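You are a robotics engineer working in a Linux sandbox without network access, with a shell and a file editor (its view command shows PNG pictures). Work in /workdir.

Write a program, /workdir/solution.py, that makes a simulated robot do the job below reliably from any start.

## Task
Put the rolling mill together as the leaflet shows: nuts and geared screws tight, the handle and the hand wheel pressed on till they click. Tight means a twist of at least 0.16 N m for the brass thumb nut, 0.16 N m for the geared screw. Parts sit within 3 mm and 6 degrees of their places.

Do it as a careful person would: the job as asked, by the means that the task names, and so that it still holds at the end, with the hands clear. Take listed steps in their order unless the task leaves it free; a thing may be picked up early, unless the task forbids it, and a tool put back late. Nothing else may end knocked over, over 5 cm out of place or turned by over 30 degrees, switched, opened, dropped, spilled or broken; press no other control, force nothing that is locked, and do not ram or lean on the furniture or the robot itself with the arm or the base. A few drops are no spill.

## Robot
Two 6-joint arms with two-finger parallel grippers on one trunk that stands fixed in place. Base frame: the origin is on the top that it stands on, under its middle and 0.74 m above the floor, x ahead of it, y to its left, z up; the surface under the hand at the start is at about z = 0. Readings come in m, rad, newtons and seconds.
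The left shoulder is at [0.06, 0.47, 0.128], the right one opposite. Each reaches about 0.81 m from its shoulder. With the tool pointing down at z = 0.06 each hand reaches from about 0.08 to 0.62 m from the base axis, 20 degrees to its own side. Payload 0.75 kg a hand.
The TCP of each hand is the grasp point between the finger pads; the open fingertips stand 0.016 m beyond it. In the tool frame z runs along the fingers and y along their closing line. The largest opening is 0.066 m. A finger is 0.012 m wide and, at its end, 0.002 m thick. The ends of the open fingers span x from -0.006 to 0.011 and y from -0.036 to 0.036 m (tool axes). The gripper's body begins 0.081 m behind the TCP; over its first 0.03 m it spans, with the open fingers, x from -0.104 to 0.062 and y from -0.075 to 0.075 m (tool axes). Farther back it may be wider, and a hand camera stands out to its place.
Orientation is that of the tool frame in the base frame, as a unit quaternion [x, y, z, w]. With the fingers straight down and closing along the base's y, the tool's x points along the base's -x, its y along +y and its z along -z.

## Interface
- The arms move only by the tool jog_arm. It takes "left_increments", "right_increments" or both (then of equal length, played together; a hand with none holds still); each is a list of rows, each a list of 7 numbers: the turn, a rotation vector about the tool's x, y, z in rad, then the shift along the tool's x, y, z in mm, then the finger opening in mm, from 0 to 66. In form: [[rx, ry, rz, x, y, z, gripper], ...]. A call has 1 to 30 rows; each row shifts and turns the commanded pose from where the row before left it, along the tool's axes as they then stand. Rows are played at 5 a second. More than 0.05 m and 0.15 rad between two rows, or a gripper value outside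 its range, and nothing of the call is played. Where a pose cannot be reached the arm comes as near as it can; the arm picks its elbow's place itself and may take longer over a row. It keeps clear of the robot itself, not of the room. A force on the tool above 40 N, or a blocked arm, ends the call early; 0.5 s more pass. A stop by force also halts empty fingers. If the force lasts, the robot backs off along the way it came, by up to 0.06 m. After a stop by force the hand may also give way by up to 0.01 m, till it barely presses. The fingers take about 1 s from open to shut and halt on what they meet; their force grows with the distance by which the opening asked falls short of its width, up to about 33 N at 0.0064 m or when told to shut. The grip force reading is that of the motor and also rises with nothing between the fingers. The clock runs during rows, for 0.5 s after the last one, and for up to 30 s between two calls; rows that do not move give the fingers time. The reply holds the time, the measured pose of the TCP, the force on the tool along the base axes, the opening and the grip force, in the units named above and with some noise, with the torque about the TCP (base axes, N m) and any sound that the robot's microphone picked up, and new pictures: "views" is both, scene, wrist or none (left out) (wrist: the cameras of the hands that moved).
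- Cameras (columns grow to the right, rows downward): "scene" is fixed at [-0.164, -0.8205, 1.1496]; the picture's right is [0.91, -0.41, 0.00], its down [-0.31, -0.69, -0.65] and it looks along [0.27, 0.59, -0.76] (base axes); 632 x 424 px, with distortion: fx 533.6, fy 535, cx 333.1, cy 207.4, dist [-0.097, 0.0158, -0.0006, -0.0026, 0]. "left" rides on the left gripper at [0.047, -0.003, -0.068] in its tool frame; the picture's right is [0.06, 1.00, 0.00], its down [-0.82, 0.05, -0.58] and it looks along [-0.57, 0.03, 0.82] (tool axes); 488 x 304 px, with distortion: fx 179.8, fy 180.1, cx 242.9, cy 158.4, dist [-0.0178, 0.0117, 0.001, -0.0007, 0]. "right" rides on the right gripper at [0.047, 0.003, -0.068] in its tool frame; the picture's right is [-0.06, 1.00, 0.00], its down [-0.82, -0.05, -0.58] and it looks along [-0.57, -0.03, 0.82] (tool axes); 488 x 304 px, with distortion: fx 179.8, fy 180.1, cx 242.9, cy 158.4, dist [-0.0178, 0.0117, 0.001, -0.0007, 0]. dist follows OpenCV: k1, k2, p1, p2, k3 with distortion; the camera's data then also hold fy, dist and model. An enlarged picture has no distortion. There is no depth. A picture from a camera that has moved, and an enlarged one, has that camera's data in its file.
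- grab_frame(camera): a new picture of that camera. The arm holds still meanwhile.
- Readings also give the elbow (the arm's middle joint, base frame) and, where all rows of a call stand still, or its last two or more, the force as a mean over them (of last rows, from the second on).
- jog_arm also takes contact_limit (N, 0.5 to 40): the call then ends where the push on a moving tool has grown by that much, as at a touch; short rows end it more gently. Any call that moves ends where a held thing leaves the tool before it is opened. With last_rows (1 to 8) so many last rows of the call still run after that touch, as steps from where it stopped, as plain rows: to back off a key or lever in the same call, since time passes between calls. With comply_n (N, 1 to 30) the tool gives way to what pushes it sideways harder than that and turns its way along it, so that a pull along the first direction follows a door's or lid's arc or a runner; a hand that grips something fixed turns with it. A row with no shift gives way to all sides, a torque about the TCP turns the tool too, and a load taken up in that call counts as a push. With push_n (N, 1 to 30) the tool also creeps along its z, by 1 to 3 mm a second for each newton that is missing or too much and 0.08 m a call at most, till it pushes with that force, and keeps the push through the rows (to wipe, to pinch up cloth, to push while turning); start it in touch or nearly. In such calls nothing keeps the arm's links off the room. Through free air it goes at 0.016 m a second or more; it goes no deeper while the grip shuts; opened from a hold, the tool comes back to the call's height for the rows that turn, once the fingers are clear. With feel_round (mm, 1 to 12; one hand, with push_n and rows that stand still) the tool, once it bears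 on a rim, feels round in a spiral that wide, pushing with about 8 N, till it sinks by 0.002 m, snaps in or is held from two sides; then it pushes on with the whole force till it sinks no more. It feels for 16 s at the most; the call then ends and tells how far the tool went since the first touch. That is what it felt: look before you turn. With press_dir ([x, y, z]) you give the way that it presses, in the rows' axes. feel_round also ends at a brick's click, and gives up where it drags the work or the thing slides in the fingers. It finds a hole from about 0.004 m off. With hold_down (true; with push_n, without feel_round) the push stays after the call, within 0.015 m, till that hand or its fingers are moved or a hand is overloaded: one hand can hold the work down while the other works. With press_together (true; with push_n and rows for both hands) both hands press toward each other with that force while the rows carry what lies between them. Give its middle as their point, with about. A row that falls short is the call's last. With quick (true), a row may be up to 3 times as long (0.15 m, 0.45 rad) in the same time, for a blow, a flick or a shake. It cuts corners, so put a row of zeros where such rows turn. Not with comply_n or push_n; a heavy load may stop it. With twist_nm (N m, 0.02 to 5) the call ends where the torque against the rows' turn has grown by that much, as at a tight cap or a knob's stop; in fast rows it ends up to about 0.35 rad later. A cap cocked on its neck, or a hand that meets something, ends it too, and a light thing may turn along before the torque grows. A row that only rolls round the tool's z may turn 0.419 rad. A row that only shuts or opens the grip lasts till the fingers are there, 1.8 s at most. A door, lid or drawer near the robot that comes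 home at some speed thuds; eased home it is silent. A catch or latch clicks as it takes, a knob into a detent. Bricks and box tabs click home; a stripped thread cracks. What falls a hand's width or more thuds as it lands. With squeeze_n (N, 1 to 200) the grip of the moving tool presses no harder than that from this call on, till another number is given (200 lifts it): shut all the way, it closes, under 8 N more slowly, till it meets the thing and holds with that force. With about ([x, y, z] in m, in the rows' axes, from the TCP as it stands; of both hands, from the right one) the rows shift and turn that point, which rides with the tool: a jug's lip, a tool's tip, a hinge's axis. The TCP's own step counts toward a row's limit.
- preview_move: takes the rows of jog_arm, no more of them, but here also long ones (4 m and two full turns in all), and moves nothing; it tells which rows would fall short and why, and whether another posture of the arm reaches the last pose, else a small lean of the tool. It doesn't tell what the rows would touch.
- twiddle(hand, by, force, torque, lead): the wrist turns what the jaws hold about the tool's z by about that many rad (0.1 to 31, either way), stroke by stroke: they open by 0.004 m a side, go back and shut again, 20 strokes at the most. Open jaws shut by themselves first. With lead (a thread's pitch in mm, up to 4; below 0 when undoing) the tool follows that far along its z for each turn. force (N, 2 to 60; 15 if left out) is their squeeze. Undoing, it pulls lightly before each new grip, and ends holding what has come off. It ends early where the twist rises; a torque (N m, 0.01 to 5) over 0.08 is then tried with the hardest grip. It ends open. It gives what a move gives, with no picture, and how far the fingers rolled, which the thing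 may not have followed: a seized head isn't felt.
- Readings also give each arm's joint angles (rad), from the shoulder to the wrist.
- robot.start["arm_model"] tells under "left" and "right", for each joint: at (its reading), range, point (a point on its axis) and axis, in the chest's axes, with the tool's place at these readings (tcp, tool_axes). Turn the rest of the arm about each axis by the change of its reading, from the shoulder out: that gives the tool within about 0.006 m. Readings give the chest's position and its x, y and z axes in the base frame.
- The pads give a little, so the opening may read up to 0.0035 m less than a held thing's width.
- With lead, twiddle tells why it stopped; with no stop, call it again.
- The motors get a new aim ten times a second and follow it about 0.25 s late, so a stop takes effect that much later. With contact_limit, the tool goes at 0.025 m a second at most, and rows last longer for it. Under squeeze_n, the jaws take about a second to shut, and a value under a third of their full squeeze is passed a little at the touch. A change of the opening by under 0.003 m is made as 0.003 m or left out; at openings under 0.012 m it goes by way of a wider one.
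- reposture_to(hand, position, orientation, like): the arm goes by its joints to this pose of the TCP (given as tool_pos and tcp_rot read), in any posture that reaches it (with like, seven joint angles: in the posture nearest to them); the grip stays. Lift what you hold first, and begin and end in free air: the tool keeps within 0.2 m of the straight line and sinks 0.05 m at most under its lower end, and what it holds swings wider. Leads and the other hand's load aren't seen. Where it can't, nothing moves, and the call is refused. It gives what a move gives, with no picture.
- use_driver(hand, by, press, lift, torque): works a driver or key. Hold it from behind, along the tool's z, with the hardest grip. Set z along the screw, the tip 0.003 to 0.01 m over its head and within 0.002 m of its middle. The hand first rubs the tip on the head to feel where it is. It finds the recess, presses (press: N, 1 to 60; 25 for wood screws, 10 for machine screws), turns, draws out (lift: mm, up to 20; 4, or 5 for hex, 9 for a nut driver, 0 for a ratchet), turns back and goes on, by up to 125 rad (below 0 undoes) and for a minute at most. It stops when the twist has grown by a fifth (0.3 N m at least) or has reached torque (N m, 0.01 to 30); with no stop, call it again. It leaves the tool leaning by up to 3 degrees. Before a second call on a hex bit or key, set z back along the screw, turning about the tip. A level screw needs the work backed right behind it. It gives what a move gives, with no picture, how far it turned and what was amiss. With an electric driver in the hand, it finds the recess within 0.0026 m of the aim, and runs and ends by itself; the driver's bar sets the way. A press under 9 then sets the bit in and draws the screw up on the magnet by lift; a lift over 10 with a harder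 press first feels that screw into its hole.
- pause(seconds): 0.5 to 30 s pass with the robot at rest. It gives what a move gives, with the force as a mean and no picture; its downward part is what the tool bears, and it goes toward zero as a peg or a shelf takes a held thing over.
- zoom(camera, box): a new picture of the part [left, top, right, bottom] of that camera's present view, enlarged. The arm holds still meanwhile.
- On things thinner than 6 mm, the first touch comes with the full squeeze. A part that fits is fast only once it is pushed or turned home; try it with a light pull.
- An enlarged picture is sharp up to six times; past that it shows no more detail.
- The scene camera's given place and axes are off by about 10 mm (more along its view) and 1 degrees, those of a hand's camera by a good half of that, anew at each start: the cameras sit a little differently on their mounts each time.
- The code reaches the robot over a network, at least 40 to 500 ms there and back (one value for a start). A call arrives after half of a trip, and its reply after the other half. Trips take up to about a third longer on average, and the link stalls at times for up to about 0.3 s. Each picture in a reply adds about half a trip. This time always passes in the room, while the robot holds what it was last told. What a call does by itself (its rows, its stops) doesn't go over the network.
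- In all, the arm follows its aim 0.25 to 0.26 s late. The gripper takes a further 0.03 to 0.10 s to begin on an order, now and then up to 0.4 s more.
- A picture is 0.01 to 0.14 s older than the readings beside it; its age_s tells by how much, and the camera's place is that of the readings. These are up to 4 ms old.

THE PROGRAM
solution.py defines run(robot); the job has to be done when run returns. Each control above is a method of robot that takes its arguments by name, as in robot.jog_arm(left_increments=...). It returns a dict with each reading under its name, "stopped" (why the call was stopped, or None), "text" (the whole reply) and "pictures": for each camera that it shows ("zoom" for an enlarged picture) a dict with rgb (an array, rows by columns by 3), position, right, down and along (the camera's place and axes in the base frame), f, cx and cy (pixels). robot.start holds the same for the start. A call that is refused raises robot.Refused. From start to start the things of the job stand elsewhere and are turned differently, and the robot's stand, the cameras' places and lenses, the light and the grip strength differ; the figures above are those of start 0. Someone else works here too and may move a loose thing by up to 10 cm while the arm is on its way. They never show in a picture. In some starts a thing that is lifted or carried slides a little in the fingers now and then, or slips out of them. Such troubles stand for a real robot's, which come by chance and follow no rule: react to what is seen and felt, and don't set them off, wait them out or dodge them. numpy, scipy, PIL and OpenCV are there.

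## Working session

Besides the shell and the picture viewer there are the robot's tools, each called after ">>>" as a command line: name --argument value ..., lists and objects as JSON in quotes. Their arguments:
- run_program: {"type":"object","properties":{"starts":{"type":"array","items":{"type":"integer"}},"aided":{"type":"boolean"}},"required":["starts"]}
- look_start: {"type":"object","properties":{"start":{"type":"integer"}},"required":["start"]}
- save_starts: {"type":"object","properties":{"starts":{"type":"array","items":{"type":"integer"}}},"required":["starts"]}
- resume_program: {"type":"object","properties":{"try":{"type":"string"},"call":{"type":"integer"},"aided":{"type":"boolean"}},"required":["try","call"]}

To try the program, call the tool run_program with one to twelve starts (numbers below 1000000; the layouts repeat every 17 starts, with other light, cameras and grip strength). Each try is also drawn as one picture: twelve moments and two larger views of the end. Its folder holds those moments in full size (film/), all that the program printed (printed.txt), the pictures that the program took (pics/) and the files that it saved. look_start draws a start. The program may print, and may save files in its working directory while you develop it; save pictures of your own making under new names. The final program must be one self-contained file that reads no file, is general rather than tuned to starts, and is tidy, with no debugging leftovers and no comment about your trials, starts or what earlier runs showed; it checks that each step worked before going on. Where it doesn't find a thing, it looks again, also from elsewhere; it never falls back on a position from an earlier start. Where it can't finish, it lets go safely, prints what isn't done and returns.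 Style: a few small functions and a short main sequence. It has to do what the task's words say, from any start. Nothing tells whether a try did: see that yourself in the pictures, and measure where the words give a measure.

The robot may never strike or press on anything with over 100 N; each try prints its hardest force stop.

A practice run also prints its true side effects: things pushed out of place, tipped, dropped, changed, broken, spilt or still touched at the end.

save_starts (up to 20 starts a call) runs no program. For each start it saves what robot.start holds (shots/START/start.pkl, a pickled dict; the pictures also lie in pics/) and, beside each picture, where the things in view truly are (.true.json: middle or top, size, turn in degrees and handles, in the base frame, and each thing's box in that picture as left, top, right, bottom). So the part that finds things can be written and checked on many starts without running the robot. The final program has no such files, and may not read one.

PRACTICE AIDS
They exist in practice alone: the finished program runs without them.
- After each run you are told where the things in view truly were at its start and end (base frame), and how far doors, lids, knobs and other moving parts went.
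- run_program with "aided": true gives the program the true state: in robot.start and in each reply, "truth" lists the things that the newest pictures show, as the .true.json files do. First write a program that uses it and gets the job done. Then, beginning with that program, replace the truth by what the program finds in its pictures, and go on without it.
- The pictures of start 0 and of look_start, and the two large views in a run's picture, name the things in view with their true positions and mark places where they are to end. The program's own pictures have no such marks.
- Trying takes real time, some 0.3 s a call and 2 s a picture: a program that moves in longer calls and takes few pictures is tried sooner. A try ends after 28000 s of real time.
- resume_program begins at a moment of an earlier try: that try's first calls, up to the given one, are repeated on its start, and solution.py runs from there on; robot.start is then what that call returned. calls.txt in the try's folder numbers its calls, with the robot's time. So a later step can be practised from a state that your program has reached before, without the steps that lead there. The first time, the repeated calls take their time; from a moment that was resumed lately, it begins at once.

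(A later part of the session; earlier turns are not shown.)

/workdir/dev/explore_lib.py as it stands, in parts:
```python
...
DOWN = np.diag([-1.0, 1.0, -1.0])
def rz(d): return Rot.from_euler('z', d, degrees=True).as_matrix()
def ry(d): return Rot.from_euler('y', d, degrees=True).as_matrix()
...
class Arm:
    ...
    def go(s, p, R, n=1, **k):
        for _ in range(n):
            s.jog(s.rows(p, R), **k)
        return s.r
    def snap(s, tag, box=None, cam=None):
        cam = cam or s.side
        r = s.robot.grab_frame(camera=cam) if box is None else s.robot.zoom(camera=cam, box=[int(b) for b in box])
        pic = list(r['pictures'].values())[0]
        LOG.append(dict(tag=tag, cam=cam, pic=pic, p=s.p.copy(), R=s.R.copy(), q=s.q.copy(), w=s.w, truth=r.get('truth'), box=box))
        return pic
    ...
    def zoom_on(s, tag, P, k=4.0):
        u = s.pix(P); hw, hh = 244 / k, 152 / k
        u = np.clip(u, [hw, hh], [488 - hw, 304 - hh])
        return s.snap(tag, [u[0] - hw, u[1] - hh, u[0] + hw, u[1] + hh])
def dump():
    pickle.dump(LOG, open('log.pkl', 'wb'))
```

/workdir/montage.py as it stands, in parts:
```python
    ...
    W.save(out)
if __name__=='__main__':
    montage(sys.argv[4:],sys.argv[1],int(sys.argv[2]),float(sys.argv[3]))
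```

View /workdir/pics/leaf.png

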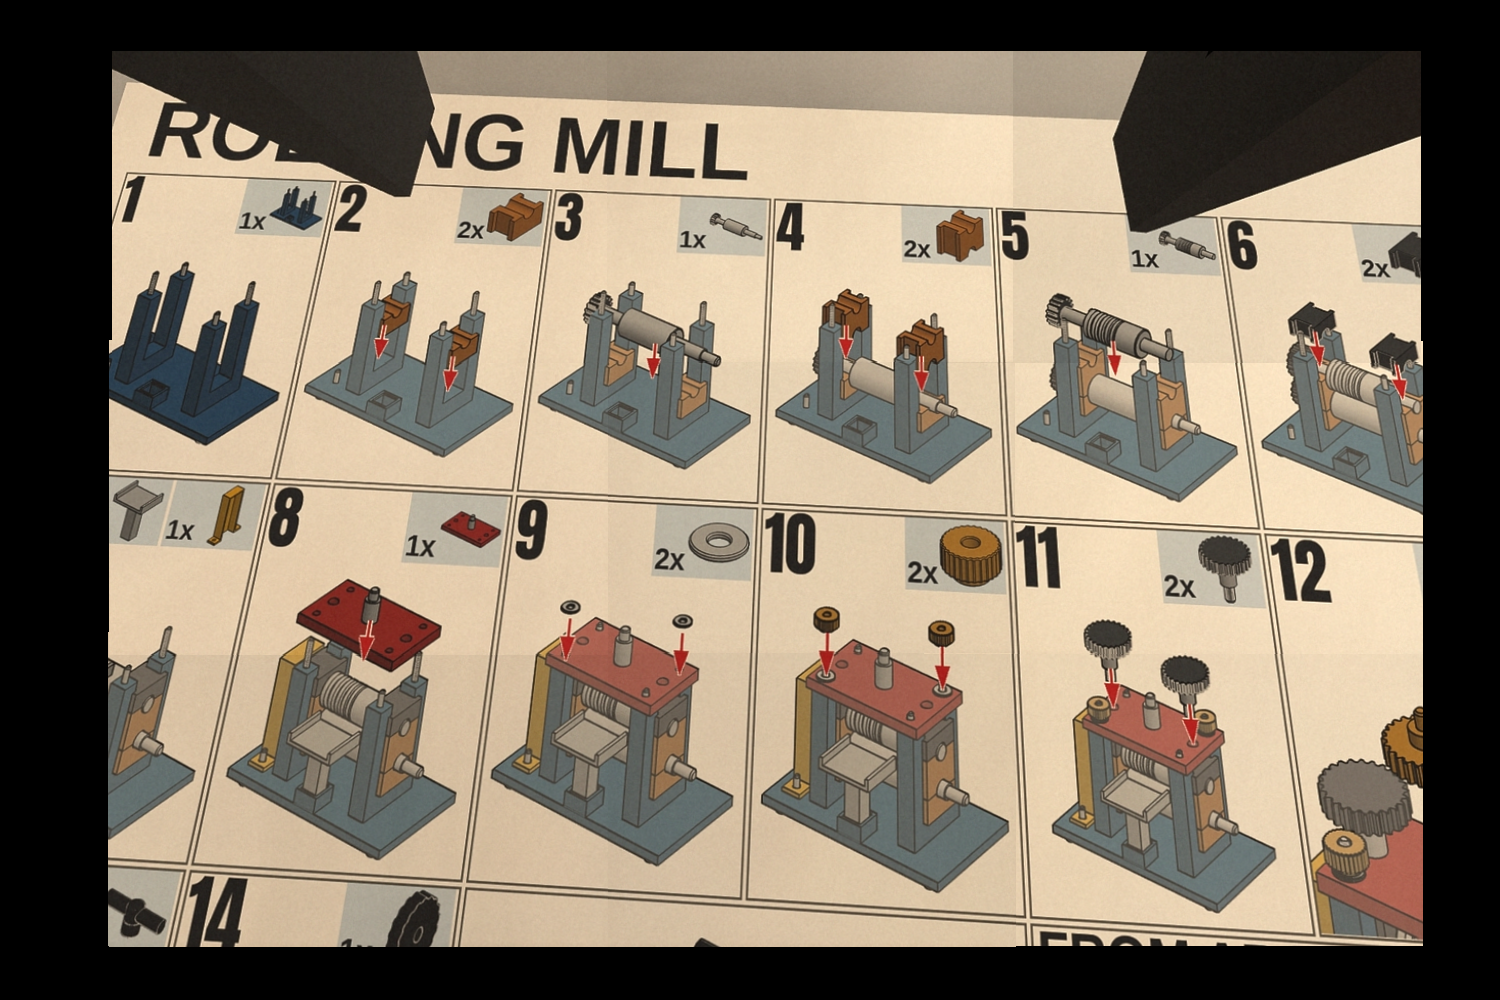

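```bash
cd /workdir; cat >> dev/explore_lib.py <<'EOF'
def lookat(A, P, yaw, pitch, dist, v=90):
    R = rz(yaw) @ ry(pitch) @ DOWN
    sg = 1 if A.side == 'left' else -1
    M = np.array([[0.06 * sg, 1, 0], [-0.82, 0.05 * sg, -0.58], [-0.57, 0.03 * sg, 0.82]])
    d = M.T @ np.array([0, (v - 158) / 180, 1.0]); d /= np.linalg.norm(d)
    p = np.array(P) - R @ (np.array([0.047, -0.003 * sg, -0.068]) + dist * d)
    return p, R
def visit(A, tag, P, yaw, pitch, dist, k, safe=0.23, v=90):
    p, R = lookat(A, np.array(P) / 1000, yaw, pitch, dist, v)
    if A.p[2] < safe - 0.01: A.go([*A.p[:2], safe], A.R)
    A.go([*p[:2], max(safe, p[2])], R)
    A.go(p, R); A.go(p, R)
    err = np.linalg.norm(A.p - p)
    if err > 0.01: print(tag, 'off', err)
    A.snap(tag + '_full'); A.zoom_on(tag, np.array(P) / 1000, k)
EOF
cat > dev/e3.py <<'EOF'
def run(robot):
    L, R = Arm(robot, 'left'), Arm(robot, 'right')
    R.go([0.3, -0.35, 0.25], DOWN)
    for a in ((0,12,.28,2.2),(0,-25,.30,2.2),(-50,-30,.30,2.2),(-90,-35,.30,2.2),(-90,-10,.28,2.2),(-130,-30,.30,2.2)):
        visit(L,'frame',(279,48,70),*a)
    for a in ((-15,12,.17,5),(-15,-30,.17,5),(-105,-35,.17,5)):
        visit(L,'short',(150,169,11),*a)
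    for a in ((-18,12,.17,5),(-18,-30,.17,5),(-108,-40,.17,5)):
        visit(L,'black',(142,228,9),*a)
    for a in ((-49,12,.19,5),(-49,-35,.19,5),(-120,-30,.19,5)):
        visit(L,'tall',(406,106,18),*a)
    for a in ((0,12,.22,2.2),(0,-30,.22,2.2),(-80,-30,.22,2.4),(40,-15,.22,2.2)):
        visit(L,'rollers',(410,305,32),*a)
    for a in ((0,12,.22,3.5),(0,-35,.22,3),(60,-20,.22,3),(-60,-25,.22,3)):
        visit(L,'guard',(276,413,58),*a)
    L.go([0.3, 0.35, 0.28], DOWN)
    for a in ((0,12,.28,1.6),(60,-20,.30,1.6)):
        visit(R,'board',(330,-240,10),*a)
    for a in ((0,12,.19,2.4),(0,-30,.2,2.6),(80,-30,.2,3)):
        visit(R,'bridge',(432,-157,25),*a)
    for a in ((0,12,.19,4.5),(0,-45,.2,4),(-45,-35,.2,4)):
        visit(R,'table',(374,-431,40),*a)
    for a in ((0,12,.16,3),(0,-40,.18,3),(80,-40,.18,3.5)):
        visit(R,'washer',(262,-210,16),*a)
    for a in ((0,12,.16,5),(80,-40,.17,5)):
        visit(R,'gear',(142,-237,15),*a)
    for a in ((0,12,.19,5),(50,-45,.19,4.5)):
        visit(R,'screw',(403,-269,30),*a)
    for a in ((0,12,.19,3.5),(80,-40,.19,4),(0,-30,.19,4)):
        visit(R,'wheel',(240,-320,35),*a)
    for a in ((40,12,.19,4),(80,-35,.19,4)):
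        visit(R,'handle',(190,-20,10),*a)
    dump()
EOF
cat dev/explore_lib.py dev/e3.py > solution.py
```

```text
(no output)
```

>>> run_program --starts '[0]'

```text
start 0: the program ran to its end; ended at 331 s after 252 calls; force stops 0; side effects: pressed on wallx+ with the arm or base; picture: runs/005_start0/film.png
truly, at the start (base frame, m): mill frame middle [0.279, 0.048, 0.073], turned -95.0 degrees; short bronze bearing middle [0.15, 0.169, 0.011], turned 75.0 degrees; tall bronze bearing middle [0.424, -0.039, 0.018], turned -80.0 degrees; black pressure block middle [0.142, 0.228, 0.009], turned -108.0 degrees; short bronze bearing middle [0.188, 0.521, 0.011], turned 25.0 degrees; tall bronze bearing middle [0.406, 0.106, 0.018], turned 41.0 degrees; black pressure block middle [0.522, 0.302, 0.009], turned 99.0 degrees; plain roller middle [0.383, 0.304, 0.032], turned -180.0 degrees; grooved roller middle [0.445, 0.317, 0.032], turned -180.0 degrees; gear guard middle [0.276, 0.413, 0.058], turned -90.0 degrees; feed table middle [0.374, -0.431, 0.033], turned -95.0 degrees; red bridge middle [0.432, -0.157, 0.03], turned -90.0 degrees; mill washer middle [0.281, -0.197, 0.018], turned -90.0 degrees; mill washer middle [0.239, -0.197, 0.018], turned -90.0 degrees; brass gear middle [0.142, -0.237, 0.015], turned 160.0 degrees; brass thumb nut middle [0.276, -0.239, 0.016], turned -83.0 degrees
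truly, at the end (base frame, m): mill frame middle [0.279, 0.048, 0.073], turned -95.0 degrees; short bronze bearing middle [0.15, 0.169, 0.011], turned 75.0 degrees; tall bronze bearing middle [0.424, -0.039, 0.018], turned -80.0 degrees; black pressure block middle [0.142, 0.228, 0.009], turned -108.0 degrees; short bronze bearing middle [0.188, 0.521, 0.011], turned 25.0 degrees; tall bronze bearing middle [0.406, 0.106, 0.018], turned 41.0 degrees; black pressure block middle [0.522, 0.302, 0.009], turned 99.0 degrees; plain roller middle [0.383, 0.304, 0.032], turned -180.0 degrees; grooved roller middle [0.445, 0.317, 0.032], turned -180.0 degrees; gear guard middle [0.276, 0.413, 0.058], turned -90.0 degrees; feed table middle [0.374, -0.431, 0.033], turned -95.0 degrees; red bridge middle [0.432, -0.157, 0.03], turned -90.0 degrees; brass gear middle [0.142, -0.237, 0.015], turned 160.0 degrees; geared screw middle [0.403, -0.269, 0.035], turned 8.0 degrees; brass thumb nut middle [0.397, 0.017, 0.007], turned 85.0 degrees; geared screw middle [0.347, -0.204, 0.038], turned 90.0 degrees
frame off 0.013535409716617116
stopped stopped in row 9 (left hand): the arm was blocked (upper arm on something outside); the commanded pose is now the measured one
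stopped stopped in row 3 (left hand): the arm was blocked (upper arm on something outside); the commanded pose is now the measured one
stopped stopped in row 3 (left hand): the arm was blocked; the commanded pose is now the measured one
short off 0.10950683123484276
stopped stopped in row 4 (left hand): the arm was blocked (upper arm on something outside); the commanded pose is now the measured one
stopped stopped in row 3 (left hand): the arm was blocked (upper arm on something outside); the commanded pose is now the measured one
stopped stopped in row 3 (left hand): the arm was blocked (upper arm on something outside); the commanded pose is now the measured one
black off 0.1277246044270617
stopped stopped in row 7 (left hand): the arm was blocked (upper arm on something outside); the commanded pose is now the measured one
stopped stopped in row 3 (left hand): the arm was blocked (upper arm on something outside); the commanded pose is now the measured one
stopped stopped in row 3 (left hand): the arm was blocked (upper arm on something outside); the commanded pose is now the measured one
guard off 0.05848009161139467
```

```bash
cd /workdir; cat > dev/showlog.py <<'EOF'
import pickle,sys,numpy as np,cv2
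def sheet(ims,out,cols=3,scale=1.25,labels=None):
    ims=[cv2.resize(i,None,fx=scale,fy=scale,interpolation=cv2.INTER_CUBIC) for i in ims]
    w=max(i.shape[1] for i in ims);h=max(i.shape[0] for i in ims)
    W=np.zeros((((len(ims)+cols-1)//cols)*h,cols*w,3),np.uint8)
    for k,i in enumerate(ims):
        i=np.ascontiguousarray(i)
        if labels: cv2.putText(i,str(labels[k]),(4,16),0,0.55,(255,0,255),1,cv2.LINE_AA)
        W[(k//cols)*h:(k//cols)*h+i.shape[0],(k%cols)*w:(k%cols)*w+i.shape[1]]=i
    cv2.imwrite(out,W[:,:,::-1])
if __name__=='__main__':
    L=pickle.load(open(sys.argv[1],'rb'))
    tags=sys.argv[2].split(',')
    sel=[(i,e) for i,e in enumerate(L) if e['tag'] in tags or str(i) in tags]
    g=float(sys.argv[5]) if len(sys.argv)>5 else 1
    sheet([(255*(e['pic']['rgb']/255)**g).astype(np.uint8) for i,e in sel],'/workdir/pics/m.png',int(sys.argv[3]),float(sys.argv[4]),[f"{i} {e['tag']}" for i,e in sel])
EOF
python3 dev/showlog.py runs/005_start0/log.pkl frame,short,black,tall 4 1 0.7; cp pics/m.png pics/m1.png; python3 dev/showlog.py runs/005_start0/log.pkl rollers,guard,board,bridge,table 4 1 0.7; cp pics/m.png pics/m2.png;  python3 dev/showlog.py runs/005_start0/log.pkl washer,gear,screw,wheel,handle 4 1 0.7
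```

```text
(no output)
```

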